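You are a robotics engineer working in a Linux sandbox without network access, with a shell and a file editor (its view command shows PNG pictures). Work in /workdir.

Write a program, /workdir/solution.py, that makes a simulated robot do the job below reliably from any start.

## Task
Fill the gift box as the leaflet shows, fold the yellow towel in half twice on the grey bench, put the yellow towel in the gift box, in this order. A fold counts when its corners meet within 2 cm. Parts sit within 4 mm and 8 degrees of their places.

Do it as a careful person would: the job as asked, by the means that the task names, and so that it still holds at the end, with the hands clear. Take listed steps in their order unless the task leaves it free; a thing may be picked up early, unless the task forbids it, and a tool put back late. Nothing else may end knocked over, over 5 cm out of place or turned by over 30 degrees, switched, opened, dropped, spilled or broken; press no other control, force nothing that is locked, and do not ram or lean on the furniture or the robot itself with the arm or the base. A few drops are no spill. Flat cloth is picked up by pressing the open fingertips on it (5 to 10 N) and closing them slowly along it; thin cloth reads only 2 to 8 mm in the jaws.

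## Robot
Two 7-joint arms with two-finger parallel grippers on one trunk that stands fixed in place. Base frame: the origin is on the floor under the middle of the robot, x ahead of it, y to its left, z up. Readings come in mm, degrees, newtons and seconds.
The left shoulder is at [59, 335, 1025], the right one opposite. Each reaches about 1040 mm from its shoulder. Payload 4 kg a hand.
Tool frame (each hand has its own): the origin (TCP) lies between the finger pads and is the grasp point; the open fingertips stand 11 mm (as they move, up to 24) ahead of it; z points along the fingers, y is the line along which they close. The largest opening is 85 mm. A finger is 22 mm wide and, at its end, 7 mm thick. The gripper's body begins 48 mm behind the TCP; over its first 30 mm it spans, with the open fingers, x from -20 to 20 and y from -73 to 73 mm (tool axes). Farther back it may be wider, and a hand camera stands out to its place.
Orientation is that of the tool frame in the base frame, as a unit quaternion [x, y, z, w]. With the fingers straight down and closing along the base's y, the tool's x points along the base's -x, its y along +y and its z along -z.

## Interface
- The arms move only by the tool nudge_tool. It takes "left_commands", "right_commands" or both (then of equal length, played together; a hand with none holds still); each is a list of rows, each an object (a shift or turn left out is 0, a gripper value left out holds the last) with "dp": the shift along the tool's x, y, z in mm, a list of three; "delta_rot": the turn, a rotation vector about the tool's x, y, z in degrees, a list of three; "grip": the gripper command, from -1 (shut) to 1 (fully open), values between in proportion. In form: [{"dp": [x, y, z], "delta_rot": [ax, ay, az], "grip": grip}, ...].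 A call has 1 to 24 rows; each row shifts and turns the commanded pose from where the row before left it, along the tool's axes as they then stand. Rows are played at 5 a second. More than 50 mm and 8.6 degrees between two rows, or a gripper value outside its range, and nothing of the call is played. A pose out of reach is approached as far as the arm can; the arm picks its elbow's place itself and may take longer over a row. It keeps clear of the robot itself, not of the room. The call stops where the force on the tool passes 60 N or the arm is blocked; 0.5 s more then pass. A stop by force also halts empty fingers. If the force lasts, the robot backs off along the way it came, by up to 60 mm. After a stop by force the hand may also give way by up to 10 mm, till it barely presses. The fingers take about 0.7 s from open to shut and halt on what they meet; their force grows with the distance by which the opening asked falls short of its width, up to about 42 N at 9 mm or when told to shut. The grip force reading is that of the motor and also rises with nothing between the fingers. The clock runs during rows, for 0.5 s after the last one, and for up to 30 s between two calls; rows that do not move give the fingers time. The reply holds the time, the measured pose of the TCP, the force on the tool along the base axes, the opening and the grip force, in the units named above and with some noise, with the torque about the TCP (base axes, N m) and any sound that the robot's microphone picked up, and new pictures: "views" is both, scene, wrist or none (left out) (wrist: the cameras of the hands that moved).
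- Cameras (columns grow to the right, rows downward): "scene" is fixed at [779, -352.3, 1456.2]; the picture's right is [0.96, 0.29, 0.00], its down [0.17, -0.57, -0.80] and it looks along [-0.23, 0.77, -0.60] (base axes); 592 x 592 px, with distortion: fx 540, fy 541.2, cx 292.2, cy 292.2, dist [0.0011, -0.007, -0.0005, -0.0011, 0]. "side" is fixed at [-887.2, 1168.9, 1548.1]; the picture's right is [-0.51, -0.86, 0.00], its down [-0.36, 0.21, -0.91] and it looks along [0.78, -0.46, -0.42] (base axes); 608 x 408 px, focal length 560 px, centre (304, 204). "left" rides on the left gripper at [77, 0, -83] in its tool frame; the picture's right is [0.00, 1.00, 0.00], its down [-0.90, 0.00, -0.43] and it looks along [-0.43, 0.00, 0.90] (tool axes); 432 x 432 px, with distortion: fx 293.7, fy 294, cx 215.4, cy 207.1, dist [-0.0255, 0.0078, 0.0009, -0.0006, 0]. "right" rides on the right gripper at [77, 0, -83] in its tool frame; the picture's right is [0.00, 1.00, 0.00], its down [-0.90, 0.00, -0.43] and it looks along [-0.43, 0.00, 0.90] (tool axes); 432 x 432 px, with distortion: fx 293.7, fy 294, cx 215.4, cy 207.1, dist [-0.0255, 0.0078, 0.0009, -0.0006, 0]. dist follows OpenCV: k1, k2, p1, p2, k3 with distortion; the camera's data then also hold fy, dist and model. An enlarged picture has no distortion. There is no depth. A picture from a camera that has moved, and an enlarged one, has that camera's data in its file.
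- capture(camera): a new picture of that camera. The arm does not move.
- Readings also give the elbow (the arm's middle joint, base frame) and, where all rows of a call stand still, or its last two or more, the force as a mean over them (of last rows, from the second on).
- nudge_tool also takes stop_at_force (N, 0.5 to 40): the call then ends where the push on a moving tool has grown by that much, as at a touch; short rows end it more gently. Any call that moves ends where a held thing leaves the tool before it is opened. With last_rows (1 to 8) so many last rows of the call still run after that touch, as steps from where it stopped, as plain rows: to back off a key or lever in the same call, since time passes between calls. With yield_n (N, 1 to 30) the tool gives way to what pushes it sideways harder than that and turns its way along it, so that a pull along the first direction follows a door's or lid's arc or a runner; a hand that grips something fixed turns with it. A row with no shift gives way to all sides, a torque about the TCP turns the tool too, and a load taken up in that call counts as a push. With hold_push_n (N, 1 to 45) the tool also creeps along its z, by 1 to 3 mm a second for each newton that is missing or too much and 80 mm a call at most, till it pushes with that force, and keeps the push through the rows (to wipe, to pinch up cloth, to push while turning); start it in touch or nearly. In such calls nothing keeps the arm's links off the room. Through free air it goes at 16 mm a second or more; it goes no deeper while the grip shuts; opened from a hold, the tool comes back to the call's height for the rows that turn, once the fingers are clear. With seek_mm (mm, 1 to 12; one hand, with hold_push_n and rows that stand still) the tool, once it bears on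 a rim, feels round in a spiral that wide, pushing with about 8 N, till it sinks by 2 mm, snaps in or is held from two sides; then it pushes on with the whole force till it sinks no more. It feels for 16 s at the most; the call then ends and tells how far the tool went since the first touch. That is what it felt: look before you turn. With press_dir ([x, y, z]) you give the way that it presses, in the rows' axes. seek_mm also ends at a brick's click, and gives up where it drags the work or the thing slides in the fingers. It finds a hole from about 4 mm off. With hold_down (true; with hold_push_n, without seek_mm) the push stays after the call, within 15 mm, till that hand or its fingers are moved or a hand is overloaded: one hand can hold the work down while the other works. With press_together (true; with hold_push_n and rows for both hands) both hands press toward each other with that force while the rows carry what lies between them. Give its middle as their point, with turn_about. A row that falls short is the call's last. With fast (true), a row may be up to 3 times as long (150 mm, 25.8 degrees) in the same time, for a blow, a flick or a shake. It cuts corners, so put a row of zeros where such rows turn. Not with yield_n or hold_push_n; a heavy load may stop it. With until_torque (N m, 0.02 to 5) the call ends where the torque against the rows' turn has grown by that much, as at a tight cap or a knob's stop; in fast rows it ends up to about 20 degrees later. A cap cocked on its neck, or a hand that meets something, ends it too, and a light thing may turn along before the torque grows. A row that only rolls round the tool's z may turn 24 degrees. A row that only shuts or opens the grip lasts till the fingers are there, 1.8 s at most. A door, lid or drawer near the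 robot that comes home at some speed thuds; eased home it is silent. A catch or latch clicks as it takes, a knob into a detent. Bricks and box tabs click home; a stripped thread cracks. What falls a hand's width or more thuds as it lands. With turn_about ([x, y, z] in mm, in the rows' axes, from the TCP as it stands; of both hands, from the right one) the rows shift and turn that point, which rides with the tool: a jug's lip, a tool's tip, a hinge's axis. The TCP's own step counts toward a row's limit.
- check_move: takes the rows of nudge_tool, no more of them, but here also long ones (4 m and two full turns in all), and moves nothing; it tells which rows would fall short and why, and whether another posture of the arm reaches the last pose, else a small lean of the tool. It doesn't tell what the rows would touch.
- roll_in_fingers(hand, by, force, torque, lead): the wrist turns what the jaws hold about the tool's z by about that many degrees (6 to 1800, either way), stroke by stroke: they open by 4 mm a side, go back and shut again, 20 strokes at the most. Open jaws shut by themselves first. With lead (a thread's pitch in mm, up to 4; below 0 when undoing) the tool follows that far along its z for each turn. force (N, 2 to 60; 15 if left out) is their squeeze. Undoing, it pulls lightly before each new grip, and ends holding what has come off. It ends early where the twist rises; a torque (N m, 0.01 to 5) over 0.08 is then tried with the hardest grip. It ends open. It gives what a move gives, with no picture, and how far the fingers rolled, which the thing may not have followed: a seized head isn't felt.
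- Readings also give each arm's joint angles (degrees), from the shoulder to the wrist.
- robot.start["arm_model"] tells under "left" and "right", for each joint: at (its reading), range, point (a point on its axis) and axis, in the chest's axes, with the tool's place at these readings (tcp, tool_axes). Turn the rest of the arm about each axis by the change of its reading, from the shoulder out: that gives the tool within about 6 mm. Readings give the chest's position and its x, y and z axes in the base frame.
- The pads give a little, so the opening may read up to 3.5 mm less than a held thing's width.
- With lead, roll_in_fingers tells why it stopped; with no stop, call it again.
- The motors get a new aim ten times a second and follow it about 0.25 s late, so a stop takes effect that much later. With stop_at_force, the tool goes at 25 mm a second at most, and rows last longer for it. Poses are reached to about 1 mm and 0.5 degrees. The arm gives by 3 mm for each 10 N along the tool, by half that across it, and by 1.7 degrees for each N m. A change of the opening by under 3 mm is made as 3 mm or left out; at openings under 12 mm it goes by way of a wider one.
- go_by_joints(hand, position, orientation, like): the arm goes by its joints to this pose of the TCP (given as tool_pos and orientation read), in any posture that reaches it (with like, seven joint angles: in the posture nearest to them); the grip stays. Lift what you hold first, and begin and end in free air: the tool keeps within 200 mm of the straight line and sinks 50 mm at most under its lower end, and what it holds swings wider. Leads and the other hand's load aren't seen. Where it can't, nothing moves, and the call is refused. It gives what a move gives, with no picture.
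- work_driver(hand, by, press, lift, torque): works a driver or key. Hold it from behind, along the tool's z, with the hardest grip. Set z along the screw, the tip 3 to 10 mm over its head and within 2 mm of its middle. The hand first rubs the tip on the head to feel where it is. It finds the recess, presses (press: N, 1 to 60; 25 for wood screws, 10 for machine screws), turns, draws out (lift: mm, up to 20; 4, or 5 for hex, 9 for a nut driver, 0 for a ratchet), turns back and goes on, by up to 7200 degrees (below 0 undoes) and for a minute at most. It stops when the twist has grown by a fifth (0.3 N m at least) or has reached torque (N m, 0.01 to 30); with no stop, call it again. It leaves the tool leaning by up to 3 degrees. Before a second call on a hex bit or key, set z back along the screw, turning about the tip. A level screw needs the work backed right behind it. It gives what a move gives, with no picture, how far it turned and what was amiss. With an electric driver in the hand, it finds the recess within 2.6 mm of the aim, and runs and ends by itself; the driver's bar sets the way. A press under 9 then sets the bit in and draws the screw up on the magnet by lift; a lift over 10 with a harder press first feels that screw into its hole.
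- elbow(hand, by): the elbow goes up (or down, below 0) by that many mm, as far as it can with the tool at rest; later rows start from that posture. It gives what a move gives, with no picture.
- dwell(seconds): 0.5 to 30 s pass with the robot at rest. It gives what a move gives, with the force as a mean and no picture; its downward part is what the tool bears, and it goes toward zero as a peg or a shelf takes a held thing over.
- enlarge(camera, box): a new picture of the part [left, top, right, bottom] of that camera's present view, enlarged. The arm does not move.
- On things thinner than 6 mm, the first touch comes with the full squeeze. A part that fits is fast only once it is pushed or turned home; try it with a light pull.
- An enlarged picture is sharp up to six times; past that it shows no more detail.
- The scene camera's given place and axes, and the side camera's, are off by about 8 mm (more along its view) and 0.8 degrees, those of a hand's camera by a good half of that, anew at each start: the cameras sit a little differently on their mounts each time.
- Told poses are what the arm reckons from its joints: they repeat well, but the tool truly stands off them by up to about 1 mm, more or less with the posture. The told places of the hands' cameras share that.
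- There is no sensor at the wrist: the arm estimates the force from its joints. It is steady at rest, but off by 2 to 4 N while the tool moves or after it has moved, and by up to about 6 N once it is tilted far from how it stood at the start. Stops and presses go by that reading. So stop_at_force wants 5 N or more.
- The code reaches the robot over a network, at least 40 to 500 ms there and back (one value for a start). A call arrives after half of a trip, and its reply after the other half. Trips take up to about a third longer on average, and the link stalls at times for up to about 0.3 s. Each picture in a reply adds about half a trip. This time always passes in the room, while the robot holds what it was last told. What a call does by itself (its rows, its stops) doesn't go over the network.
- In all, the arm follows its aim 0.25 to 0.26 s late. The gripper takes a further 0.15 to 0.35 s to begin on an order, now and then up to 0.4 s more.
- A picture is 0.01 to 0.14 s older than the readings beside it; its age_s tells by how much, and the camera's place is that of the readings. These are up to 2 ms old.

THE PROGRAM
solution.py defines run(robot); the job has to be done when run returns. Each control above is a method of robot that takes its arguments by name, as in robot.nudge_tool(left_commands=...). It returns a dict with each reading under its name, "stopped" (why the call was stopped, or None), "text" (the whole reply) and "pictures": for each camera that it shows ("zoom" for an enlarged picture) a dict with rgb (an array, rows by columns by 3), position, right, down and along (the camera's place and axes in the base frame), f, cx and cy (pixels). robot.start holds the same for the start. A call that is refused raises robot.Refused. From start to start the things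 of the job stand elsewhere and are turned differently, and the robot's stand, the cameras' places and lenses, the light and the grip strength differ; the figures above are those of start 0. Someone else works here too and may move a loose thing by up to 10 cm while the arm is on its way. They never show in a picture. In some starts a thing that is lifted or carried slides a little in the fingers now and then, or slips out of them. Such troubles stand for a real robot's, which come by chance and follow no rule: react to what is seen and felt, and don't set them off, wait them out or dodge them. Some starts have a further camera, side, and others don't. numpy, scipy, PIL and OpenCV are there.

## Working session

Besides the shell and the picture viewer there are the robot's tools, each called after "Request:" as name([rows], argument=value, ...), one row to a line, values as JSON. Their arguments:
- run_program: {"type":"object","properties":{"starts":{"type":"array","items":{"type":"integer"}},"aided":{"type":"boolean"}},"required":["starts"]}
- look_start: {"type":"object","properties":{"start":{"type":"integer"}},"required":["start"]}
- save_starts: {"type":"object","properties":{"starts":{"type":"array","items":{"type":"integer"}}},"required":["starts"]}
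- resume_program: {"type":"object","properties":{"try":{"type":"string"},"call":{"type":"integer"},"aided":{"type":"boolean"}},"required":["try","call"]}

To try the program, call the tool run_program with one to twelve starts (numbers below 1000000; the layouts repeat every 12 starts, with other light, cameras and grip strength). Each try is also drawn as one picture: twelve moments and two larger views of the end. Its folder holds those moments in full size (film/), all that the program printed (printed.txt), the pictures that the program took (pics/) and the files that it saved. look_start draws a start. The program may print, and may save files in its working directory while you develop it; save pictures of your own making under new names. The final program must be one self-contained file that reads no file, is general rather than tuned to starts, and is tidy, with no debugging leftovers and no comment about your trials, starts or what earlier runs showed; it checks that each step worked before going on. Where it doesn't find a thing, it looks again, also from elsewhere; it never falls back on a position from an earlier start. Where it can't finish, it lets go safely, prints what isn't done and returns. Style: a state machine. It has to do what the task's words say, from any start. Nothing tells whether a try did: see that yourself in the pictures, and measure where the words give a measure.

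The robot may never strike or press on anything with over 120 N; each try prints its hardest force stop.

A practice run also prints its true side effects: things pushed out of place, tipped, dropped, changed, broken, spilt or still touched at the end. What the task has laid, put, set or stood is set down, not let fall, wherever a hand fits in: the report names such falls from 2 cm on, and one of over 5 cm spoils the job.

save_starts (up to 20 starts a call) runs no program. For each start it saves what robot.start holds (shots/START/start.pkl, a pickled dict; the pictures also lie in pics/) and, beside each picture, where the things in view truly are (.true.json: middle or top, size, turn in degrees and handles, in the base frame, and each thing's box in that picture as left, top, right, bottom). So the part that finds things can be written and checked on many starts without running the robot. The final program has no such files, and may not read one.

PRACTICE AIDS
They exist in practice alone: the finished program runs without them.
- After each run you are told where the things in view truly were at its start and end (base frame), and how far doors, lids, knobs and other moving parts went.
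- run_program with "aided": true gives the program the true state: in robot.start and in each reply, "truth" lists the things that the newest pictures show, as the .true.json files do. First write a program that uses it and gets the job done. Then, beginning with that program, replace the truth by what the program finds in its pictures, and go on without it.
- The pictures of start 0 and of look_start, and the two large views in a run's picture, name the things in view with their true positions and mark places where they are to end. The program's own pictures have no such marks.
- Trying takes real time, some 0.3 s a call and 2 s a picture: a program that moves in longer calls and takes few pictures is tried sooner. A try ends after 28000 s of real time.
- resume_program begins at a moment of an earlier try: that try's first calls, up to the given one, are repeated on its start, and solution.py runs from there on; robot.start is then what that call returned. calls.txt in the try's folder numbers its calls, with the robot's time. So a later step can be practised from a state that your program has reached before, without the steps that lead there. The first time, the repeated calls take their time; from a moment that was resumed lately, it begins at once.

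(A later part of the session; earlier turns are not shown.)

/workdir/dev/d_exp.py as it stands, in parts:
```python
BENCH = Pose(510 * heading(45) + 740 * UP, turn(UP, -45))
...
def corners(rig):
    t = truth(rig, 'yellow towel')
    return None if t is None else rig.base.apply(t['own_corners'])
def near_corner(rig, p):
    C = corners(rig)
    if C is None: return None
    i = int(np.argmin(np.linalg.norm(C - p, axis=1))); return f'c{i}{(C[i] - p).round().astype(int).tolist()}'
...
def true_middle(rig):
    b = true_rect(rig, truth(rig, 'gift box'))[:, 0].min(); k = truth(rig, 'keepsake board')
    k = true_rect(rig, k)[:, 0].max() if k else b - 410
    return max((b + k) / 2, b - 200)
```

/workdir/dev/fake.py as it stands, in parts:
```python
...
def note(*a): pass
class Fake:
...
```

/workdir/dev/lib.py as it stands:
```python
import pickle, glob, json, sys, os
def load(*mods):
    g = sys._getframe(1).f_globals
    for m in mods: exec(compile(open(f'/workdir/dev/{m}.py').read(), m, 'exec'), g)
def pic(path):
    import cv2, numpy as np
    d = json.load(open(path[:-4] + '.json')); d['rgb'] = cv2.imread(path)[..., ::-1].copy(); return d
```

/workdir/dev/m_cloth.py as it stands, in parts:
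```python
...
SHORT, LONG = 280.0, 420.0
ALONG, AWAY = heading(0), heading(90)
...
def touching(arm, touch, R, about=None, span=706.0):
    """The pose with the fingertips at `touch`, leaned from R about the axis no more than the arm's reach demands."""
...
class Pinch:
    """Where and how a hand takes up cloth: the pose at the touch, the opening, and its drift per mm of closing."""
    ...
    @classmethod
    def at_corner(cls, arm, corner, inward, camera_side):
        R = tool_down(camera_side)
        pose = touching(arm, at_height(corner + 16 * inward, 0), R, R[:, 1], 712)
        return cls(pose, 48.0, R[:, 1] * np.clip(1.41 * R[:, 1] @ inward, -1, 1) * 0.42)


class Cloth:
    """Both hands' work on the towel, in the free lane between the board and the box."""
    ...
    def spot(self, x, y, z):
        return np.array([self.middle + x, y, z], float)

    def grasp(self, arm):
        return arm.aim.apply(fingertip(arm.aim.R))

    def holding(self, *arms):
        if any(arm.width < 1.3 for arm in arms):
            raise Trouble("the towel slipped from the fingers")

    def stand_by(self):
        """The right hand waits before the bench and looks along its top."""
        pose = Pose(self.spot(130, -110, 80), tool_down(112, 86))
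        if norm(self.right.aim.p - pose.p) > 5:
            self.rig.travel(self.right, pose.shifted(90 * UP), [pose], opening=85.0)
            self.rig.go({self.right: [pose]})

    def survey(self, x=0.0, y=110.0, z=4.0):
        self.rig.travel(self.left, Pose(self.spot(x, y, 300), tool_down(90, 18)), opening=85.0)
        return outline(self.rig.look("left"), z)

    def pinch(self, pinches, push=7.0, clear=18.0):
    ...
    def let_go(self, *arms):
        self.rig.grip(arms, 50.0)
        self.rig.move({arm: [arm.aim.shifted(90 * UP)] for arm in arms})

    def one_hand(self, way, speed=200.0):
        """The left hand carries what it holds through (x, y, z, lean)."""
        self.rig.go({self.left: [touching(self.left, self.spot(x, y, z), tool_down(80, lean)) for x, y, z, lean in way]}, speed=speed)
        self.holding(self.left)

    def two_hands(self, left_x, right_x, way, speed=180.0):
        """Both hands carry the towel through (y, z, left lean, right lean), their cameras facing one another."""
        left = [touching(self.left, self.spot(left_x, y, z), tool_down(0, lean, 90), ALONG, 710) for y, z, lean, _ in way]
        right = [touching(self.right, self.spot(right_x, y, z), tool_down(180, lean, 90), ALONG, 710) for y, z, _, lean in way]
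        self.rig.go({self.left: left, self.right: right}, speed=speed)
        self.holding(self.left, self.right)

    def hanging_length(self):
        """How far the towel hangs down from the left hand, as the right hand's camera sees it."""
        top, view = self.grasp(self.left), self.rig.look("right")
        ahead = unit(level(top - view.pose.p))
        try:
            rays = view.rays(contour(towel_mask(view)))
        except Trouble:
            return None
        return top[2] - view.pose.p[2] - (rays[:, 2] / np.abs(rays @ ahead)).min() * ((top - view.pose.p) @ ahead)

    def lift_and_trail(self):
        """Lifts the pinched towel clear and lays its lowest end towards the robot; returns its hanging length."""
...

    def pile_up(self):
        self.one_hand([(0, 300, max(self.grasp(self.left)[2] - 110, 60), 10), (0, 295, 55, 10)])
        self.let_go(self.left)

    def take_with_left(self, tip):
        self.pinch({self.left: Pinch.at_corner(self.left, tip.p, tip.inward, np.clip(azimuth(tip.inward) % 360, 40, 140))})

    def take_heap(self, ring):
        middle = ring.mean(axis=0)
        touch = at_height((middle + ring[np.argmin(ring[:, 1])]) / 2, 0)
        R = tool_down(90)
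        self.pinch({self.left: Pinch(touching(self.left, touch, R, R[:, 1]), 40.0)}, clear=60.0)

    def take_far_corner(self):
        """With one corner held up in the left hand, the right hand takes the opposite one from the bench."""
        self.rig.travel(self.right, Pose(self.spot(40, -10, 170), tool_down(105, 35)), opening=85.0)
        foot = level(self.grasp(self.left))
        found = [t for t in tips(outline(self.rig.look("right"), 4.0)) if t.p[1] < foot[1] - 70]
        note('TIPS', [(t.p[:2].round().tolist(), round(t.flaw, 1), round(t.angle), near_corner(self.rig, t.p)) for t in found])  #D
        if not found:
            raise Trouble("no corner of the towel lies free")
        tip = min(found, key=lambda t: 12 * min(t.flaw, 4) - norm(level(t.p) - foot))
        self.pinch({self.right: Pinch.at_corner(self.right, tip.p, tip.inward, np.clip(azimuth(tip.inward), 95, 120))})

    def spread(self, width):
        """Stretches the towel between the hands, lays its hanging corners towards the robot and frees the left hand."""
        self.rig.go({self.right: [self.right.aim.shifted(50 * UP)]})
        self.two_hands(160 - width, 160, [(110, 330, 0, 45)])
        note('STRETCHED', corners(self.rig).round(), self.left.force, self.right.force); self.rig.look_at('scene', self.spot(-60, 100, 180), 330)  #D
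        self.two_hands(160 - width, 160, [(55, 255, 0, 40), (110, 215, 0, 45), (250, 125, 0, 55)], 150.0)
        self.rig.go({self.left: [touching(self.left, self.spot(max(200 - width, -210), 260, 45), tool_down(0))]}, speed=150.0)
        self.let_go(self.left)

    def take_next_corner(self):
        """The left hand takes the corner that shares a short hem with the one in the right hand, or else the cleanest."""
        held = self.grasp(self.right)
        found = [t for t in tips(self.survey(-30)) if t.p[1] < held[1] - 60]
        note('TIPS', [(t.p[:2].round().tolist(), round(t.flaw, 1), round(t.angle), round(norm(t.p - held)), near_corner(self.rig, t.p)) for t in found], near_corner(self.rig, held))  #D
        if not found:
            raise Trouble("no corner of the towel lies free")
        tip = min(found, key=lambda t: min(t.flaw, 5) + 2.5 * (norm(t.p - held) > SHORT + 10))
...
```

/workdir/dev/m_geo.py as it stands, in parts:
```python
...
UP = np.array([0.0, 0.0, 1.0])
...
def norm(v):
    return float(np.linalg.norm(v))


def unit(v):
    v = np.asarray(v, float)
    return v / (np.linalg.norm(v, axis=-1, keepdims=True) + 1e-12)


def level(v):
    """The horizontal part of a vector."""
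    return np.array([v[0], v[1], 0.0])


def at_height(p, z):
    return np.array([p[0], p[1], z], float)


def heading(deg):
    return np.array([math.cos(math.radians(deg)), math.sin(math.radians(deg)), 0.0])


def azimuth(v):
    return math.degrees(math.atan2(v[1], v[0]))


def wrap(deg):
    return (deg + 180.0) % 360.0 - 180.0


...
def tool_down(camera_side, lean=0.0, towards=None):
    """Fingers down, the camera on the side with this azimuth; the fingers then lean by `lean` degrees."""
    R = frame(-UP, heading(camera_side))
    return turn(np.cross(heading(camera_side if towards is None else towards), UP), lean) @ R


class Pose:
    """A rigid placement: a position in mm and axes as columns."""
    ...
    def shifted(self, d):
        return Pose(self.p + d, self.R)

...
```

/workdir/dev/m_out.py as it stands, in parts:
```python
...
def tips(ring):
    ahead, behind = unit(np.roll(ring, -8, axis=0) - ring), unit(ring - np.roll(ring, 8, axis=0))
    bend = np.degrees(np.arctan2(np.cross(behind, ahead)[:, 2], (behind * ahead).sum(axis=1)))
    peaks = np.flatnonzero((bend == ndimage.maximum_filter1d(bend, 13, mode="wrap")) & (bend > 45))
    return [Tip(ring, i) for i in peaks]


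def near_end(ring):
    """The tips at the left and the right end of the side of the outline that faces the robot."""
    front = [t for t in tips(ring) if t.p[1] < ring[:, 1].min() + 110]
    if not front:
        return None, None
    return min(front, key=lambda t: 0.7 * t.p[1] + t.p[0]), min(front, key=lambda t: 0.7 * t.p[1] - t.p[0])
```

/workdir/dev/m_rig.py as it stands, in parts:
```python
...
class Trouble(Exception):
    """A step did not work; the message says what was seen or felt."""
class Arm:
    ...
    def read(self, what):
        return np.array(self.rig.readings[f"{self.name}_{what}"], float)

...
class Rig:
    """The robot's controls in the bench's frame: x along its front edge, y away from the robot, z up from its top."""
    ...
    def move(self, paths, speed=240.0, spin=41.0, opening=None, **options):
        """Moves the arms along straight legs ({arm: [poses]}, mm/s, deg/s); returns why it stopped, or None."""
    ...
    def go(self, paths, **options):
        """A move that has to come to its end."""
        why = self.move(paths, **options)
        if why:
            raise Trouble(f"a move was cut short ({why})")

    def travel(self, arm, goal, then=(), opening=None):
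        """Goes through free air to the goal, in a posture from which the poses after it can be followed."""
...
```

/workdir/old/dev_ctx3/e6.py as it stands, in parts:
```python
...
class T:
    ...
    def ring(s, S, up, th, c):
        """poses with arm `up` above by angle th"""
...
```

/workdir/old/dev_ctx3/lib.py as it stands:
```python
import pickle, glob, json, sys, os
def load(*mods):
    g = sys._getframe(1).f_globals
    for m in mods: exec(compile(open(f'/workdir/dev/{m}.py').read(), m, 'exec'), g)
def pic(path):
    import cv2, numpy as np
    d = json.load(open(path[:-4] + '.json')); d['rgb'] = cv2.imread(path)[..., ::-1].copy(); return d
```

View /workdir/v/a.png

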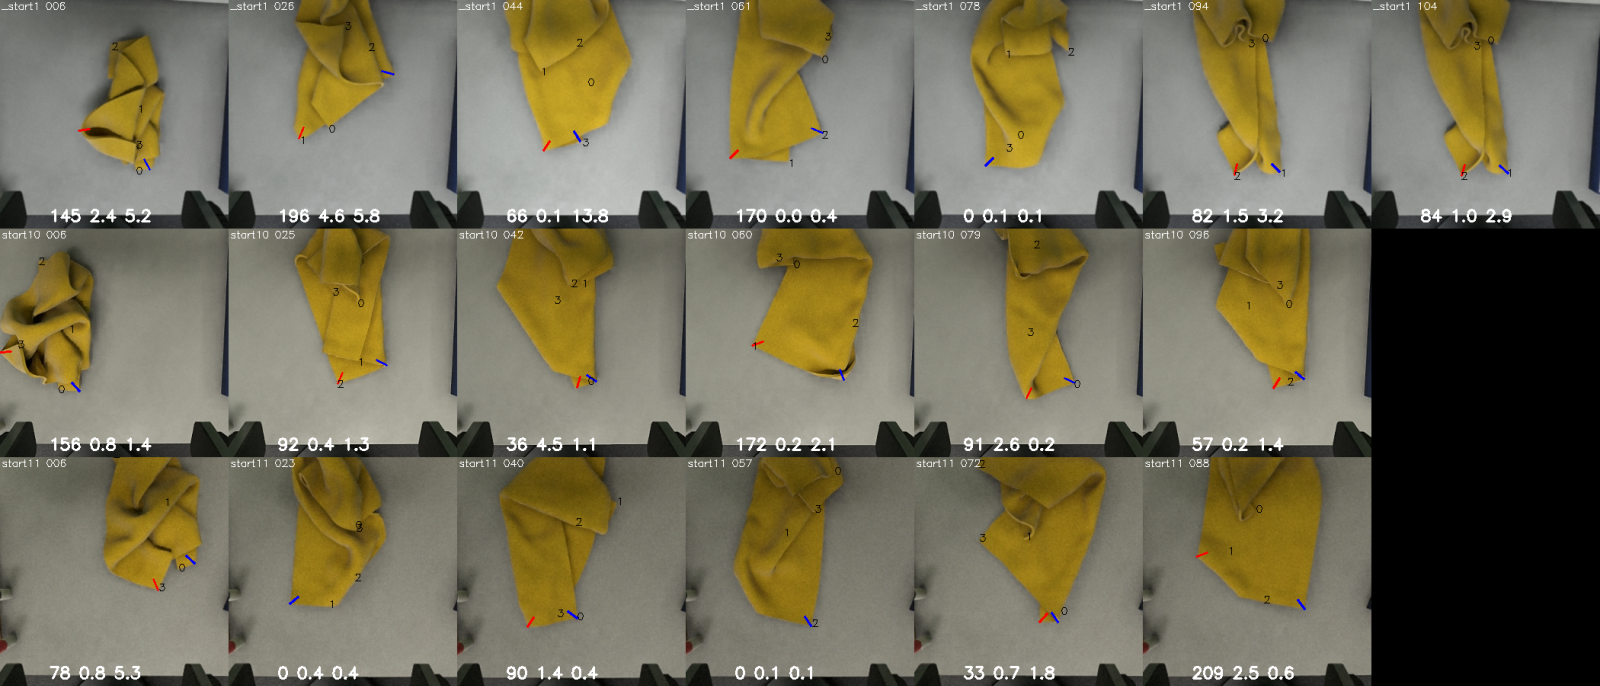

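```bash
cd /workdir; grep -n "60 N\|force" runs/024_start5/log.txt | grep -v stop_at | cut -c1-260 | head; python3 - <<'E'
s=open('dev/m_cloth.py').read()
i=s.index('    def two_hands'); j=s.index('    def hanging_length')
s=s[:i]+'''    def two_hands(self, left_x, right_x, way, speed=180.0, facing=90.0):
        """Both hands carry the towel through (y, z, left lean, right lean), their cameras turned inward by `facing`."""
        left = [touching(self.left, self.spot(left_x, y, z), tool_down(90 - facing, lean, 90), ALONG, 710) for y, z, lean, _ in way]
        right = [touching(self.right, self.spot(right_x, y, z), tool_down(90 + facing, lean, 98), heading(8), 712) for y, z, _, lean in way]
        self.rig.go({self.left: left, self.right: right}, speed=speed)
        self.holding(self.left, self.right)

'''+s[j:]
i=s.index('    def pile_up')
s=s[:i]+'''    def pile_up(self):
        self.one_hand([(0, 300, max(self.grasp(self.left)[2] - 110, 60), 10), (0, 295, 55, 10)])
        self.let_go(self.left)

    def set_down(self):
        """Lowers whatever the hands hold into the lane and lets go."""
        held = [arm for arm in (self.left, self.right) if arm.opening == 0 and arm.width > 1.3]
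        for arm in (self.left, self.right):
            if arm not in held and arm.aim.p[1] > -40 and arm.aim.p[2] < 150:
                self.let_go(arm)
        if self.right not in held:
            self.stand_by()
        if held:
            ways = {}
            for arm in held:
                x = 0 if len(held) == 1 else 100 if arm is self.right else -100
                high = max(self.grasp(arm)[2], 60)
                ways[arm] = [touching(arm, self.spot(x, y, z), tool_down(90)) for y, z in ((130, high), (230, 50))]
            if self.left not in held:
                self.rig.travel(self.left, Pose(self.spot(-220, 110, 300), tool_down(90, 18)))
            self.rig.move(ways, speed=150.0)
            self.let_go(*held)

    def free_tips(self, ring):
        return [t for t in tips(ring) if 5 < t.p[1] < 330 and t.angle < 140]

    def pinch_left(self, tip, low=20.0, high=160.0):
        side = np.clip(wrap(azimuth(tip.inward) - 90) + 90, low, high)
        return {self.left: Pinch.at_corner(self.left, tip.p, tip.inward, side)}

    def pinch_right(self, tip):
        return {self.right: Pinch.at_corner(self.right, tip.p, tip.inward, np.clip(azimuth(tip.inward), 95, 122))}

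    def take_heap(self, ring):
        touch = at_height(0.6 * ring.mean(axis=0) + 0.4 * ring[np.argmin(ring[:, 1])], 0)
        R = tool_down(90)
        self.pinch({self.left: Pinch(touching(self.left, touch, R, R[:, 1]), 56.0)}, clear=60.0)

    def take_with_right(self, tip):
        self.rig.go({self.left: [Pose(self.spot(-230, 130, 300), tool_down(90, 18))]})
        self.pinch(self.pinch_right(tip))

    def trail_sideways(self):
        """The right hand lifts the towel by a corner and lays its lowest end towards the left."""
        way = [(self.grasp(self.right) + 100 * UP, 130)] + [(self.spot(x, 120, z), 170) for x, z in ((0, 330), (-40, 510), (40, 430), (165, 290))]
        self.rig.go({self.right: [touching(self.right, p, tool_down(side, 40, 103)) for p, side in way]}, speed=180.0)
        self.holding(self.right)

    def take_free_end(self):
        """The left hand takes the end that lies farthest from the right hand; returns the length of cloth between them."""
        held = self.grasp(self.right)
        found = [t for t in self.free_tips(self.survey(-70, 130)) if t.p[0] < held[0] - 110]
        self.tell(found)  #D
        if not found:
            raise Trouble("no end of the towel lies free")
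        tip = max(found, key=lambda t: norm(level(t.p - held)) - 8 * min(t.flaw, 4))
        self.pinch(self.pinch_left(tip, -30, 70))
        return held[2] + norm(level(self.grasp(self.left) - held)) - 70

    def tell(self, found):  #D
        held = self.grasp(self.right)  #D
        note('TIPS', ' '.join(f'({t.p[0]:.0f},{t.p[1]:.0f} f{t.flaw:.1f} a{t.angle:.0f} d{norm(t.p - held):.0f} {near_corner(self.rig, t.p)})' for t in found))  #D

    def tauten(self, most):
        """Draws the left hand away from the right one until the cloth pulls or they are `most` apart; returns how far."""
        apart = self.grasp(self.left) - self.grasp(self.right)
        if norm(apart) < most - 4:
            why = self.rig.move({self.left: [self.left.aim.shifted(unit(apart) * (most - norm(apart)))]}, speed=22.0, stop_at_force=5)
            note('TAUT', norm(apart), norm(self.grasp(self.left) - self.grasp(self.right)), why and why[:30], self.left.force, self.right.force, self.left.width, self.right.width)  #D
            if why:
                self.rig.move({self.left: [self.left.aim.shifted(-10 * unit(apart))]})
        self.holding(self.left, self.right)
        return norm(self.grasp(self.left) - self.grasp(self.right))

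    def spread(self, width):
        """Stretches the towel between the hands, lays its hanging corners towards the robot and frees the left hand."""
        self.rig.go({self.left: [self.left.aim.shifted(60 * UP)]})
        self.two_hands(165 - width, 165, [(90, 340, 0, 45)])
        width = self.tauten(470)
        note('STRETCHED', corners(self.rig).round())  #D
        self.two_hands(165 - width, 165, [(50, 265, 0, 40), (110, 220, 0, 45), (250, 125, 0, 55)], 150.0)
        self.rig.go({self.left: [touching(self.left, self.spot(max(200 - width, -170), 280, 90), tool_down(0))]}, speed=150.0)
        self.let_go(self.left)

    def next_corner(self):
        """The corner that shares a short hem with the one in the right hand, or else the cleanest; and its distance."""
        held = self.grasp(self.right)
        found = [t for t in self.free_tips(self.survey(-40)) if t.p[1] < held[1] - 70 and norm(level(t.p - held)) > 110]
        self.tell(found)  #D
        if not found:
            raise Trouble("no corner of the towel lies free")
        tip = min(found, key=lambda t: min(t.flaw, 5) + 3.5 * (norm(t.p - held) > SHORT + 5))
        return tip, norm(tip.p - held)

    def lay_flat(self):
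        """Wipes the towel, held by a short hem, over the bench's edge and lays it down with the other hem in front."""
        half = min(norm(self.grasp(self.left) - self.grasp(self.right)), SHORT - 30) / 2
        self.rig.go({arm: [arm.aim.shifted(50 * UP)] for arm in (self.left, self.right)})
        self.two_hands(-half, half, [(130, 240, 0, 45), (70, 450, 15, 45)], facing=20)
        half = self.tauten(SHORT - 22) / 2
        self.two_hands(-half, half, [(-60, 450, 15, 40)], facing=20)
        note('HUNG', corners(self.rig).round())  #D
        self.two_hands(-half, half, [(-60, 290, 10, 30), (90, 255, 15, 35), (210, 245, 20, 55), (270, 190, 15, 65),
                                     (265, 110, 5, 65), (190, 35, 0, 45)], 150.0, facing=20)
        self.let_go(self.left, self.right)
'''
open('dev/m_cloth.py','w').write(s)
E
cat > dev/e21.py <<'E'
def run(robot):
    rig = Rig(robot, BENCH); s = Cloth(rig, true_middle(rig)); note('MIDDLE', s.middle)
    state = 'heap'
    while robot.clock < 215:
        try:
            s.stand_by(); ring = s.survey(); found = s.free_tips(ring); s.tell([t for t in found if t.p[1] < 170]); note('STATE', state, corners(rig).round())
            a, b = near_end(ring); wide = norm(a.p - b.p) if a else 0
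            if state == 'flat' and wide > 268 and max(a.flaw, b.flaw) < 2: note('SUCCESS', wide); return
            if state == 'flat' and wide > 170 and b.p[1] < 150:
                s.pinch({**s.pinch_left(a, 60, 100), **s.pinch_right(b)}); s.lay_flat(); continue
            reach = [t for t in found if t.p[1] < 165 and t.p[0] > -90]
            if state == 'heap' or not reach:
                state = 'laid'; s.take_heap(ring); s.lift_and_trail(); s.pile_up(); continue
            state = 'laid'
            s.take_with_right(min(reach, key=lambda t: min(t.flaw, 4) * 15 + t.p[1])); s.trail_sideways()
            s.spread(s.take_free_end())
            tip, d = s.next_corner()
            if d > SHORT + 5:
                rig.go({s.right: [touching(s.right, s.spot(110, 250, 50), tool_down(150))]}); s.let_go(s.right); continue
            s.pinch(s.pinch_left(tip, 50, 130)); s.lay_flat(); state = 'flat'
        except (Trouble, robot.Refused) as e:
            note('TROUBLE', e); s.set_down()
E
cat > dev/t_f.py <<'E'
from fake import *
import fake
class T: 
    def __init__(s,p,a): s.p=np.array(p,float); s.inward=heading(a); s.flaw=0; s.angle=90
for n in (4,0,1,10):
    f=Fake(n); rig=Rig(f,BENCH); s=Cloth(rig,true_middle(rig)); print(n,s.middle)
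    rig.look=lambda c:None; rig.look_at=lambda *a:None; fake.outline=lambda *a:None; s.tell=lambda f:0
    s.hanging_length=lambda:260
    f.tag='stand'; s.stand_by(); s.survey(); f.tag='heap'; s.take_heap(np.array([s.spot(60,200,0)])); f.tag='lift'; s.lift_and_trail(); s.pile_up(); s.survey()
    f.tag='right'; s.take_with_right(T(s.spot(0,130,0),80)); f.tag='side'; s.trail_sideways()
    s.free_tips=lambda r:[T(s.spot(-20,110,0),10)]; f.tag='end'; w=s.take_free_end()
    f.tag='spread'; s.spread(w); s.free_tips=lambda r:[T(s.spot(60,100,0),100)]; f.tag='D'; t,d=s.next_corner(); s.pinch(s.pinch_left(t,50,130)); f.tag='flat'; s.lay_flat(); s.stand_by(); s.survey(); print(f.t)
    f.tag='two'; s.pinch({**s.pinch_left(T(s.spot(-90,40,0),45),60,100),**s.pinch_right(T(s.spot(90,40,0),135))}); s.lay_flat()
    s.pinch(s.pinch_right(T(s.spot(90,40,0),135))); s.set_down()
E
(cd dev; python3 t_f.py); dev/mk m_out.py m_cloth.py e21.py
```

```text
85:[69 136.4]   . nudge  l[563.5, 406.3, 890.4] w47.6 F[-2.3, 3.6, 2.2] J[-24, 36, -26, 90, 22, 55, -50] stopped in row 6 (left hand): the force on the tool passed its limit at 60 N (the readings are from after the stop) (hand on the other arm); the commanded 
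86:[69 136.4]   ! ['stops so far: 1, the hardest at 60 N']
4 -72.13126986212498
  tight D gap 119 slack 28 {'left': ([-15.0, 116.0, 102.0], [-18.0, 28.0, -0.0, 114.0, -0.0, 39.0, -37.0])}
  tight D gap 118 slack 29 {'left': ([-15.0, 116.0, 42.0], [-18.0, 35.0, -0.0, 116.0, -0.0, 28.0, -37.0])}
  tight D gap 118 slack 28 {'left': ([-15.0, 116.0, 18.0], [-18.0, 39.0, -0.0, 117.0, -0.0, 24.0, -37.0])}
  tight D gap 118 slack 28 {'left': ([-15.0, 116.0, 18.0], [-18.0, 39.0, 0.0, 117.0, -0.0, 24.0, -37.0])}
  tight flat gap 118 slack 28 {'left': ([-15.0, 116.0, 68.0], [-18.0, 32.0, 0.0, 115.0, -0.0, 33.0, -37.0]), 'right': ([88.0, 230.0, 190.0], [58.0, 68.0, -0.0, 35.0, 10.0, 22.0, 70.0])}
  tight flat gap 118 slack 28 {'left': ([-177.0, 74.0, 476.0], [-41.0, -11.0, 0.0, 86.0, 1.0, 89.0, 16.0]), 'right': ([35.0, 60.0, 474.0], [66.0, 41.0, 0.0, 32.0, 11.0, 62.0, -2.0])}
112.0
  tight two gap 166 slack 10 {'left': ([-151.0, 51.0, 42.0], [-37.0, 29.0, -0.0, 135.0, -0.0, 16.0, 22.0]), 'right': ([5.0, 54.0, 44.0], [63.0, 73.0, 0.0, 30.0, -5.0, 60.0, 16.0])}
  tight two gap 166 slack 9 {'left': ([-151.0, 51.0, 18.0], [-37.0, 33.0, -0.0, 136.0, -0.0, 11.0, 22.0])}
  tight two gap 155 slack 8 {'left': ([-145.0, 48.0, 18.0], [-36.0, 33.0, -0.0, 137.0, -0.0, 10.0, 21.0]), 'right': ([-0.0, 52.0, 20.0], [64.0, 74.0, 0.0, 31.0, -5.0, 57.0, 15.0])}
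  tight two gap 155 slack 8 {'left': ([-145.0, 48.0, 68.0], [-36.0, 24.0, 0.0, 135.0, -0.0, 22.0, 21.0]), 'right': ([-0.0, 52.0, 70.0], [64.0, 71.0, 0.0, 29.0, -5.0, 63.0, 15.0])}
0 -13.243221574416935
  tight D gap 119 slack 32 {'left': ([44.0, 116.0, 102.0], [-11.0, 31.0, -0.0, 108.0, -0.0, 41.0, -44.0])}
  tight D gap 118 slack 34 {'left': ([44.0, 116.0, 42.0], [-11.0, 37.0, 0.0, 111.0, -0.0, 32.0, -44.0])}
  tight D gap 118 slack 34 {'left': ([44.0, 116.0, 18.0], [-11.0, 40.0, -0.0, 111.0, -0.0, 28.0, -44.0])}
  tight D gap 118 slack 34 {'left': ([44.0, 116.0, 18.0], [-11.0, 41.0, 0.0, 111.0, -0.0, 28.0, -44.0])}
  tight flat gap 118 slack 34 {'left': ([44.0, 116.0, 68.0], [-11.0, 34.0, -0.0, 110.0, -0.0, 36.0, -44.0]), 'right': ([147.0, 230.0, 190.0], [53.0, 66.0, -0.0, 40.0, -1.0, 19.0, 83.0])}
  tight flat gap 118 slack 28 {'left': ([-118.0, 74.0, 476.0], [-27.0, -9.0, -0.0, 85.0, 5.0, 89.0, 3.0]), 'right': ([94.0, 60.0, 475.0], [61.0, 38.0, 0.0, 37.0, 6.0, 60.0, 4.0])}
  swing flat right [ 117. -110.  170.] [ 53.  59.   0. 131.  14. -95.   2.]
115.0
  swing two right [ 63.  55. 104.] [59. 70. -0. 25. -5. 71. 19.]
1 76.93007804535682
  tight D gap 119 slack 40 {'left': ([134.0, 116.0, 102.0], [-2.0, 36.0, -0.0, 97.0, -0.0, 47.0, -53.0])}
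  tight D gap 118 slack 46 {'left': ([134.0, 116.0, 42.0], [-2.0, 42.0, 0.0, 99.0, -0.0, 39.0, -53.0])}
  tight D gap 118 slack 45 {'left': ([134.0, 116.0, 18.0], [-2.0, 45.0, 0.0, 100.0, -0.0, 35.0, -53.0])}
  tight D gap 118 slack 45 {'left': ([134.0, 116.0, 18.0], [-2.0, 45.0, -0.0, 100.0, -0.0, 35.0, -53.0])}
  tight flat gap 118 slack 41 {'left': ([134.0, 116.0, 68.0], [-2.0, 39.0, 0.0, 98.0, -0.0, 42.0, -53.0]), 'right': ([238.0, 230.0, 190.0], [45.0, 65.0, -0.0, 43.0, -20.0, 18.0, 106.0])}
  tight flat gap 118 slack 26 {'left': ([-27.0, 74.0, 476.0], [-9.0, -4.0, 0.0, 81.0, 9.0, 91.0, -15.0]), 'right': ([184.0, 60.0, 475.0], [51.0, 35.0, 0.0, 44.0, -1.0, 57.0, 14.0])}
  swing flat right [ 207. -110.  170.] [ 36.  59.  -0. 131.  31. -94.   5.]
115.0
10 66.63665171391256
  tight D gap 119 slack 39 {'left': ([124.0, 116.0, 102.0], [-3.0, 35.0, 0.0, 98.0, -0.0, 46.0, -52.0])}
  tight D gap 118 slack 44 {'left': ([124.0, 116.0, 42.0], [-3.0, 41.0, -0.0, 101.0, -0.0, 38.0, -52.0])}
  tight D gap 118 slack 44 {'left': ([124.0, 116.0, 18.0], [-3.0, 44.0, -0.0, 101.0, -0.0, 34.0, -52.0])}
  tight D gap 118 slack 44 {'left': ([124.0, 116.0, 18.0], [-3.0, 44.0, -0.0, 101.0, -0.0, 34.0, -52.0])}
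  tight flat gap 118 slack 41 {'left': ([124.0, 116.0, 68.0], [-3.0, 39.0, 0.0, 100.0, -0.0, 41.0, -52.0]), 'right': ([227.0, 230.0, 190.0], [46.0, 65.0, -0.0, 43.0, -18.0, 18.0, 103.0])}
  tight flat gap 118 slack 27 {'left': ([-38.0, 74.0, 476.0], [-11.0, -4.0, -0.0, 81.0, 8.0, 90.0, -13.0]), 'right': ([174.0, 60.0, 475.0], [52.0, 35.0, 0.0, 43.0, -0.0, 57.0, 13.0])}
112.2
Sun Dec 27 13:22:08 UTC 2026
```

```bash
cd /workdir; python3 - <<'E'
s=open('dev/m_cloth.py').read()
s=s.replace('''    def at_corner(cls, arm, corner, inward, camera_side):
        R = tool_down(camera_side)''','''    def at_corner(cls, arm, corner, inward, camera_side, lean=0.0):
        R = tool_down(camera_side, lean)''')
s=s.replace('''    def pinch_left(self, tip, low=20.0, high=160.0):''','''    def pinch_left(self, tip, low=20.0, high=160.0, lean=0.0):''')
s=s.replace("tip.p, tip.inward, side)}","tip.p, tip.inward, side, lean)}")
s=s.replace('''        self.two_hands(165 - width, 165, [(50, 265, 0, 40), (110, 220, 0, 45), (250, 125, 0, 55)], 150.0)
''','''        self.two_hands(135 - width, 135, [(50, 265, 0, 40), (110, 220, 0, 45)], 150.0)
        self.two_hands(175 - width, 175, [(250, 125, 0, 55)], 150.0, facing=20)
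''')
s=s.replace("tool_down(0))]}, speed=150.0)\n        self.let_go(self.left)","tool_down(70))]}, speed=150.0)\n        self.let_go(self.left)")
open('dev/m_cloth.py','w').write(s)
E
sed -i 's/s.pinch_left(tip, 50, 130)/s.pinch_left(tip, 140, 150, -15)/' dev/e21.py; sed -i 's/s.pinch_left(t,50,130)/s.pinch_left(t,140,150,-15)/' dev/t_f.py; (cd dev; python3 t_f.py | grep -v "two gap"); dev/mk m_out.py m_cloth.py e21.py
```

```text
4 -72.13126986212498
113.2
0 -13.243221574416935
  swing flat right [ 117. -110.  170.] [ 53.  59.   0. 131.  14. -95.   2.]
116.2
  swing two right [ 63.  55. 104.] [59. 70. -0. 25. -5. 71. 19.]
1 76.93007804535682
  swing flat right [ 207. -110.  170.] [ 36.  59.  -0. 131.  31. -94.   5.]
116.2
10 66.63665171391256
113.4
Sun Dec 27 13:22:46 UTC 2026
```

Request:
run_program(starts=[0,1,3,5,10,11], aided=true)

```text
start 0: the program ran to its end; ended at 219 s after 81 calls; force stops 0; side effects: none; picture: runs/025_start0/film.png
truly, at the start (base frame, mm): gift box middle [738.0, 257.0, 758.0], turned 33.0 degrees; orange souvenir cup middle [350.0, 728.0, 780.0], turned -128.0 degrees; green sticker roll middle [271.0, 662.0, 772.0], turned -164.0 degrees; purple pin box middle [140.0, 599.0, 755.0], turned -57.0 degrees; pink bead box middle [412.0, 661.0, 770.0], turned -128.0 degrees; red face paint stick middle [474.0, 711.0, 749.0], turned 45.0 degrees; blue face paint stick middle [225.0, 592.0, 784.0], turned 169.0 degrees; black face paint stick middle [307.0, 552.0, 775.0], turned -155.0 degrees; teal face paint stick middle [289.0, 747.0, 784.0], turned -62.0 degrees; yellow towel middle [533.0, 498.0, 769.0], its own corners [[469.0, 410.0, 744.0], [542.0, 488.0, 742.0], [575.0, 604.0, 756.0],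 [504.0, 439.0, 800.0]], 16% lying open; grey bench top [912.0, 361.0, 740.0], turned -45.0 degrees; gift box top [779.0, 284.0, 744.0], turned 33.0 degrees; keepsake board middle [308.0, 689.0, 751.0], turned -45.0 degrees
truly, at the end (base frame, mm): gift box middle [721.0, 272.0, 758.0], turned 35.0 degrees; orange souvenir cup middle [350.0, 728.0, 780.0], turned -128.0 degrees; green sticker roll middle [271.0, 662.0, 772.0], turned -164.0 degrees; purple pin box middle [140.0, 599.0, 755.0], turned -57.0 degrees; pink bead box middle [393.0, 676.0, 766.0], turned -127.0 degrees; red face paint stick middle [474.0, 711.0, 749.0], turned 45.0 degrees; blue face paint stick middle [225.0, 592.0, 784.0], turned 169.0 degrees; black face paint stick middle [307.0, 552.0, 775.0], turned -155.0 degrees; teal face paint stick middle [289.0, 747.0, 784.0], turned -62.0 degrees; yellow towel middle [479.0, 468.0, 755.0], its own corners [[525.0, 402.0, 744.0], [511.0, 478.0, 779.0], [546.0, 521.0, 743.0], [372.0, 499.0, 743.0]], 35% lying open; grey bench top [912.0, 361.0, 740.0], turned -45.0 degrees; gift box top [761.0, 300.0, 744.0], turned 35.0 degrees; keepsake board middle [308.0, 689.0, 751.0], turned -45.0 degrees

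start 1: the program ran to its end; ended at 258 s after 107 calls; force stops 0; side effects: none; picture: runs/025_start1/film.png
truly, at the start (base frame, mm): gift box middle [783.0, 183.0, 758.0], turned -46.0 degrees; orange souvenir cup middle [462.0, 789.0, 760.0], turned -38.0 degrees; green sticker roll middle [330.0, 659.0, 772.0], turned 119.0 degrees; purple pin box middle [298.0, 603.0, 774.0], turned 140.0 degrees; pink bead box middle [378.0, 694.0, 779.0], turned -62.0 degrees; red face paint stick middle [367.0, 776.0, 775.0], turned -134.0 degrees; blue face paint stick middle [188.0, 590.0, 775.0], turned 135.0 degrees; black face paint stick middle [373.0, 600.0, 784.0], turned -135.0 degrees; teal face paint stick middle [290.0, 468.0, 775.0], turned -145.0 degrees; yellow towel middle [572.0, 416.0, 771.0], its own corners [[503.0, 330.0, 743.0], [582.0, 407.0, 743.0], [622.0, 511.0, 753.0], [535.0, 372.0, 808.0]], 17% lying open; grey bench top [948.0, 325.0, 740.0], turned -45.0 degrees; gift box top [817.0, 148.0, 744.0], turned -46.0 degrees; keepsake board middle [343.0, 633.0, 751.0], turned -45.0 degrees; leaflet middle [766.0, 615.0, 873.0], turned -48.0 degrees
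truly, at the end (base frame, mm): gift box middle [783.0, 183.0, 758.0], turned -46.0 degrees; orange souvenir cup middle [462.0, 789.0, 760.0], turned -38.0 degrees; green sticker roll middle [330.0, 659.0, 772.0], turned 119.0 degrees; purple pin box middle [298.0, 603.0, 774.0], turned 140.0 degrees; pink bead box middle [378.0, 694.0, 779.0], turned -62.0 degrees; red face paint stick middle [367.0, 776.0, 775.0], turned -134.0 degrees; blue face paint stick middle [188.0, 590.0, 775.0], turned 135.0 degrees; black face paint stick middle [373.0, 600.0, 784.0], turned -135.0 degrees; teal face paint stick middle [290.0, 468.0, 775.0], turned -145.0 degrees; yellow towel middle [584.0, 462.0, 757.0], its own corners [[407.0, 488.0, 743.0], [717.0, 325.0, 750.0], [692.0, 367.0, 824.0], [586.0, 568.0, 772.0]], 36% lying open; grey bench top [948.0, 325.0, 740.0], turned -45.0 degrees; gift box top [817.0, 148.0, 744.0], turned -46.0 degrees; keepsake board middle [343.0, 633.0, 751.0], turned -45.0 degrees; leaflet middle [766.0, 615.0, 873.0], turned -48.0 degrees

start 3: the program ran to its end; ended at 149 s after 60 calls; force stops 0; side effects: none; picture: runs/025_start3/film.png
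truly, at the start (base frame, mm): gift box middle [767.0, 231.0, 758.0], turned 21.0 degrees; orange souvenir cup middle [382.0, 762.0, 780.0], turned 92.0 degrees; green sticker roll middle [293.0, 640.0, 772.0], turned 46.0 degrees; purple pin box middle [236.0, 613.0, 774.0], turned -42.0 degrees; pink bead box middle [419.0, 670.0, 779.0], turned -33.0 degrees; red face paint stick middle [259.0, 506.0, 775.0], turned -33.0 degrees; blue face paint stick middle [201.0, 679.0, 775.0], turned 160.0 degrees; black face paint stick middle [353.0, 682.0, 784.0], turned 58.0 degrees; teal face paint stick middle [209.0, 550.0, 775.0], turned -56.0 degrees; yellow towel middle [539.0, 490.0, 762.0], its own corners [[467.0, 407.0, 743.0], [553.0, 472.0, 743.0], [599.0, 587.0, 743.0], [392.0, 437.0, 743.0]], 29% lying open; grey bench top [912.0, 361.0, 740.0], turned -45.0 degrees; gift box top [813.0, 248.0, 744.0], turned 21.0 degrees; keepsake board middle [330.0, 666.0, 751.0], turned -42.0 degrees
truly, at the end (base frame, mm): gift box middle [767.0, 231.0, 758.0], turned 21.0 degrees; orange souvenir cup middle [382.0, 762.0, 780.0], turned 92.0 degrees; green sticker roll middle [293.0, 640.0, 772.0], turned 46.0 degrees; purple pin box middle [236.0, 613.0, 774.0], turned -42.0 degrees; pink bead box middle [457.0, 647.0, 762.0], turned -86.0 degrees; red face paint stick middle [259.0, 506.0, 775.0], turned -33.0 degrees; blue face paint stick middle [201.0, 679.0, 775.0], turned 160.0 degrees; black face paint stick middle [353.0, 682.0, 784.0], turned 58.0 degrees; teal face paint stick middle [209.0, 550.0, 775.0], turned -56.0 degrees; yellow towel middle [516.0, 503.0, 747.0], its own corners [[506.0, 299.0, 744.0], [586.0, 379.0, 753.0], [406.0, 586.0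, 756.0], [309.0, 496.0, 744.0]], 64% lying open; grey bench top [912.0, 361.0, 740.0], turned -45.0 degrees; gift box top [813.0, 248.0, 744.0], turned 21.0 degrees; keepsake board middle [330.0, 666.0, 751.0], turned -42.0 degrees

start 5: the program ran to its end; ended at 254 s after 106 calls; force stops 0; side effects: none; picture: runs/025_start5/film.png
truly, at the start (base frame, mm): gift box middle [774.0, 241.0, 758.0], turned 144.0 degrees; orange souvenir cup middle [335.0, 862.0, 760.0], turned 52.0 degrees; green sticker roll middle [252.0, 726.0, 772.0], turned -12.0 degrees; purple pin box middle [291.0, 532.0, 765.0], turned 38.0 degrees; pink bead box middle [393.0, 779.0, 779.0], turned 42.0 degrees; red face paint stick middle [262.0, 569.0, 784.0], turned 147.0 degrees; blue face paint stick middle [204.0, 655.0, 784.0], turned -140.0 degrees; black face paint stick middle [310.0, 677.0, 784.0], turned -172.0 degrees; teal face paint stick middle [282.0, 649.0, 784.0], turned 12.0 degrees; yellow towel middle [596.0, 437.0, 770.0], its own corners [[531.0, 349.0, 744.0], [603.0, 428.0, 742.0], [640.0, 538.0, 753.0], [564.0, 382.0, 802.0]], 17% lying open; grey bench top [912.0, 361.0, 740.0], turned -45.0 degrees; gift box top [735.0, 270.0, 744.0], turned 144.0 degrees; keepsake board middle [320.0, 703.0, 751.0], turned -49.0 degrees
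truly, at the end (base frame, mm): gift box middle [774.0, 241.0, 758.0], turned 144.0 degrees; orange souvenir cup middle [335.0, 862.0, 760.0], turned 52.0 degrees; green sticker roll middle [252.0, 726.0, 772.0], turned -12.0 degrees; purple pin box middle [291.0, 532.0, 765.0], turned 38.0 degrees; pink bead box middle [393.0, 779.0, 779.0], turned 42.0 degrees; red face paint stick middle [262.0, 569.0, 784.0], turned 147.0 degrees; blue face paint stick middle [204.0, 655.0, 784.0], turned -140.0 degrees; black face paint stick middle [310.0, 677.0, 784.0], turned -172.0 degrees; teal face paint stick middle [282.0, 649.0, 784.0], turned 12.0 degrees; yellow towel middle [529.0, 546.0, 755.0], its own corners [[466.0, 506.0, 763.0], [450.0, 544.0, 747.0], [419.0, 712.0, 753.0], [563.0, 418.0, 743.0]], 33% lying open; grey bench top [912.0, 361.0, 740.0], turned -45.0 degrees; gift box top [735.0, 270.0, 744.0], turned 144.0 degrees; keepsake board middle [320.0, 703.0, 751.0], turned -49.0 degrees; leaflet middle [810.0, 646.0, 873.0], turned -37.0 degrees
truly, parts that move: teal mailer front wall turns from 90 (shut) to 0 (open) degrees: 0 at the start, 0 to 0 on the way, 0 at the end

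start 10: the program ran to its end; ended at 232 s after 98 calls; force stops 0; side effects: rally towel on the floor; picture: runs/025_start10/film.png
truly, at the start (base frame, mm): gift box middle [808.0, 240.0, 758.0], turned 45.0 degrees; orange souvenir cup middle [256.0, 867.0, 760.0], turned 40.0 degrees; green sticker roll middle [230.0, 715.0, 772.0], turned -43.0 degrees; purple pin box middle [277.0, 582.0, 769.0], turned -12.0 degrees; pink bead box middle [276.0, 765.0, 779.0], turned -43.0 degrees; red face paint stick middle [233.0, 647.0, 784.0], turned 26.0 degrees; blue face paint stick middle [314.0, 684.0, 784.0], turned 42.0 degrees; black face paint stick middle [279.0, 480.0, 775.0], turned 17.0 degrees; teal face paint stick middle [139.0, 621.0, 775.0], turned 68.0 degrees; yellow towel middle [487.0, 526.0, 766.0], its own corners [[408.0, 451.0, 743.0], [499.0, 510.0, 743.0], [544.0, 625.0, 743.0], [431.0, 536.0, 803.0]], 23% lying open; grey bench top [877.0, 396.0, 740.0], turned -45.0 degrees; gift box top [843.0, 275.0, 744.0], turned 45.0 degrees; keepsake board middle [279.0, 717.0, 751.0], turned -43.0 degrees
truly, at the end (base frame, mm): gift box middle [808.0, 240.0, 758.0], turned 45.0 degrees; orange souvenir cup middle [256.0, 867.0, 760.0], turned 40.0 degrees; green sticker roll middle [230.0, 715.0, 772.0], turned -43.0 degrees; purple pin box middle [277.0, 582.0, 769.0], turned -12.0 degrees; pink bead box middle [276.0, 765.0, 779.0], turned -43.0 degrees; red face paint stick middle [233.0, 647.0, 784.0], turned 26.0 degrees; blue face paint stick middle [314.0, 684.0, 784.0], turned 42.0 degrees; black face paint stick middle [279.0, 480.0, 775.0], turned 17.0 degrees; teal face paint stick middle [139.0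, 621.0, 775.0], turned 68.0 degrees; yellow towel middle [298.0, 100.0, 17.0], its own corners [[316.0, -54.0, 3.0], [273.0, -32.0, 15.0], [262.0, 195.0, 3.0], [238.0, 71.0, 3.0]], 28% lying open; grey bench top [877.0, 396.0, 740.0], turned -45.0 degrees; gift box top [843.0, 275.0, 744.0], turned 45.0 degrees
truly, parts that move: teal mailer front wall turns from 90 (shut) to 0 (open) degrees: 0 at the start, 0 to 0 on the way, 0 at the end; teal mailer right front ear turns from 90 (shut) to 0 (open) degrees: -0 at the start, -0 to -0 on the way, -0 at the end

start 11: the program ran to its end; ended at 219 s after 80 calls; force stops 0; side effects: none; picture: runs/025_start11/film.png
truly, at the start (base frame, mm): gift box middle [779.0, 220.0, 758.0], turned -64.0 degrees; orange souvenir cup middle [392.0, 849.0, 760.0], turned -36.0 degrees; green sticker roll middle [289.0, 659.0, 772.0], turned 95.0 degrees; purple pin box middle [184.0, 628.0, 774.0], turned 23.0 degrees; pink bead box middle [306.0, 739.0, 779.0], turned 66.0 degrees; red face paint stick middle [282.0, 524.0, 775.0], turned 168.0 degrees; blue face paint stick middle [227.0, 738.0, 749.0], turned -135.0 degrees; black face paint stick middle [339.0, 587.0, 775.0], turned 5.0 degrees; teal face paint stick middle [198.0, 572.0, 775.0], turned -67.0 degrees; yellow towel middle [626.0, 504.0, 764.0], its own corners [[586.0, 402.0, 743.0], [643.0, 500.0, 743.0], [635.0, 616.0, 743.0], [537.0, 401.0, 743.0]], 26% lying open; grey bench top [912.0, 361.0, 740.0], turned -45.0 degrees; gift box top [801.0, 176.0, 744.0], turned -64.0 degrees; keepsake board middle [308.0, 668.0, 751.0], turned -45.0 degrees
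truly, at the end (base frame, mm): gift box middle [779.0, 220.0, 758.0], turned -64.0 degrees; orange souvenir cup middle [392.0, 849.0, 760.0], turned -36.0 degrees; green sticker roll middle [289.0, 659.0, 772.0], turned 95.0 degrees; purple pin box middle [184.0, 628.0, 774.0], turned 23.0 degrees; pink bead box middle [306.0, 739.0, 779.0], turned 66.0 degrees; red face paint stick middle [282.0, 524.0, 775.0], turned 168.0 degrees; blue face paint stick middle [227.0, 738.0, 749.0], turned -135.0 degrees; black face paint stick middle [365.0, 614.0, 750.0], turned -47.0 degrees; teal face paint stick middle [198.0, 572.0, 775.0], turned -67.0 degrees; yellow towel middle [530.0, 502.0, 749.0], its own corners [[346.0, 449.0, 744.0], [403.0, 570.0, 747.0], [586.0, 384.0, 753.0], [440.0, 443.0, 743.0]], 49% lying open; grey bench top [912.0, 361.0, 740.0], turned -45.0 degrees; gift box top [801.0, 176.0, 744.0], turned -64.0 degrees; keepsake board middle [308.0, 668.0, 751.0], turned -45.0 degrees; leaflet middle [815.0, 628.0, 873.0], turned -48.0 degrees
```

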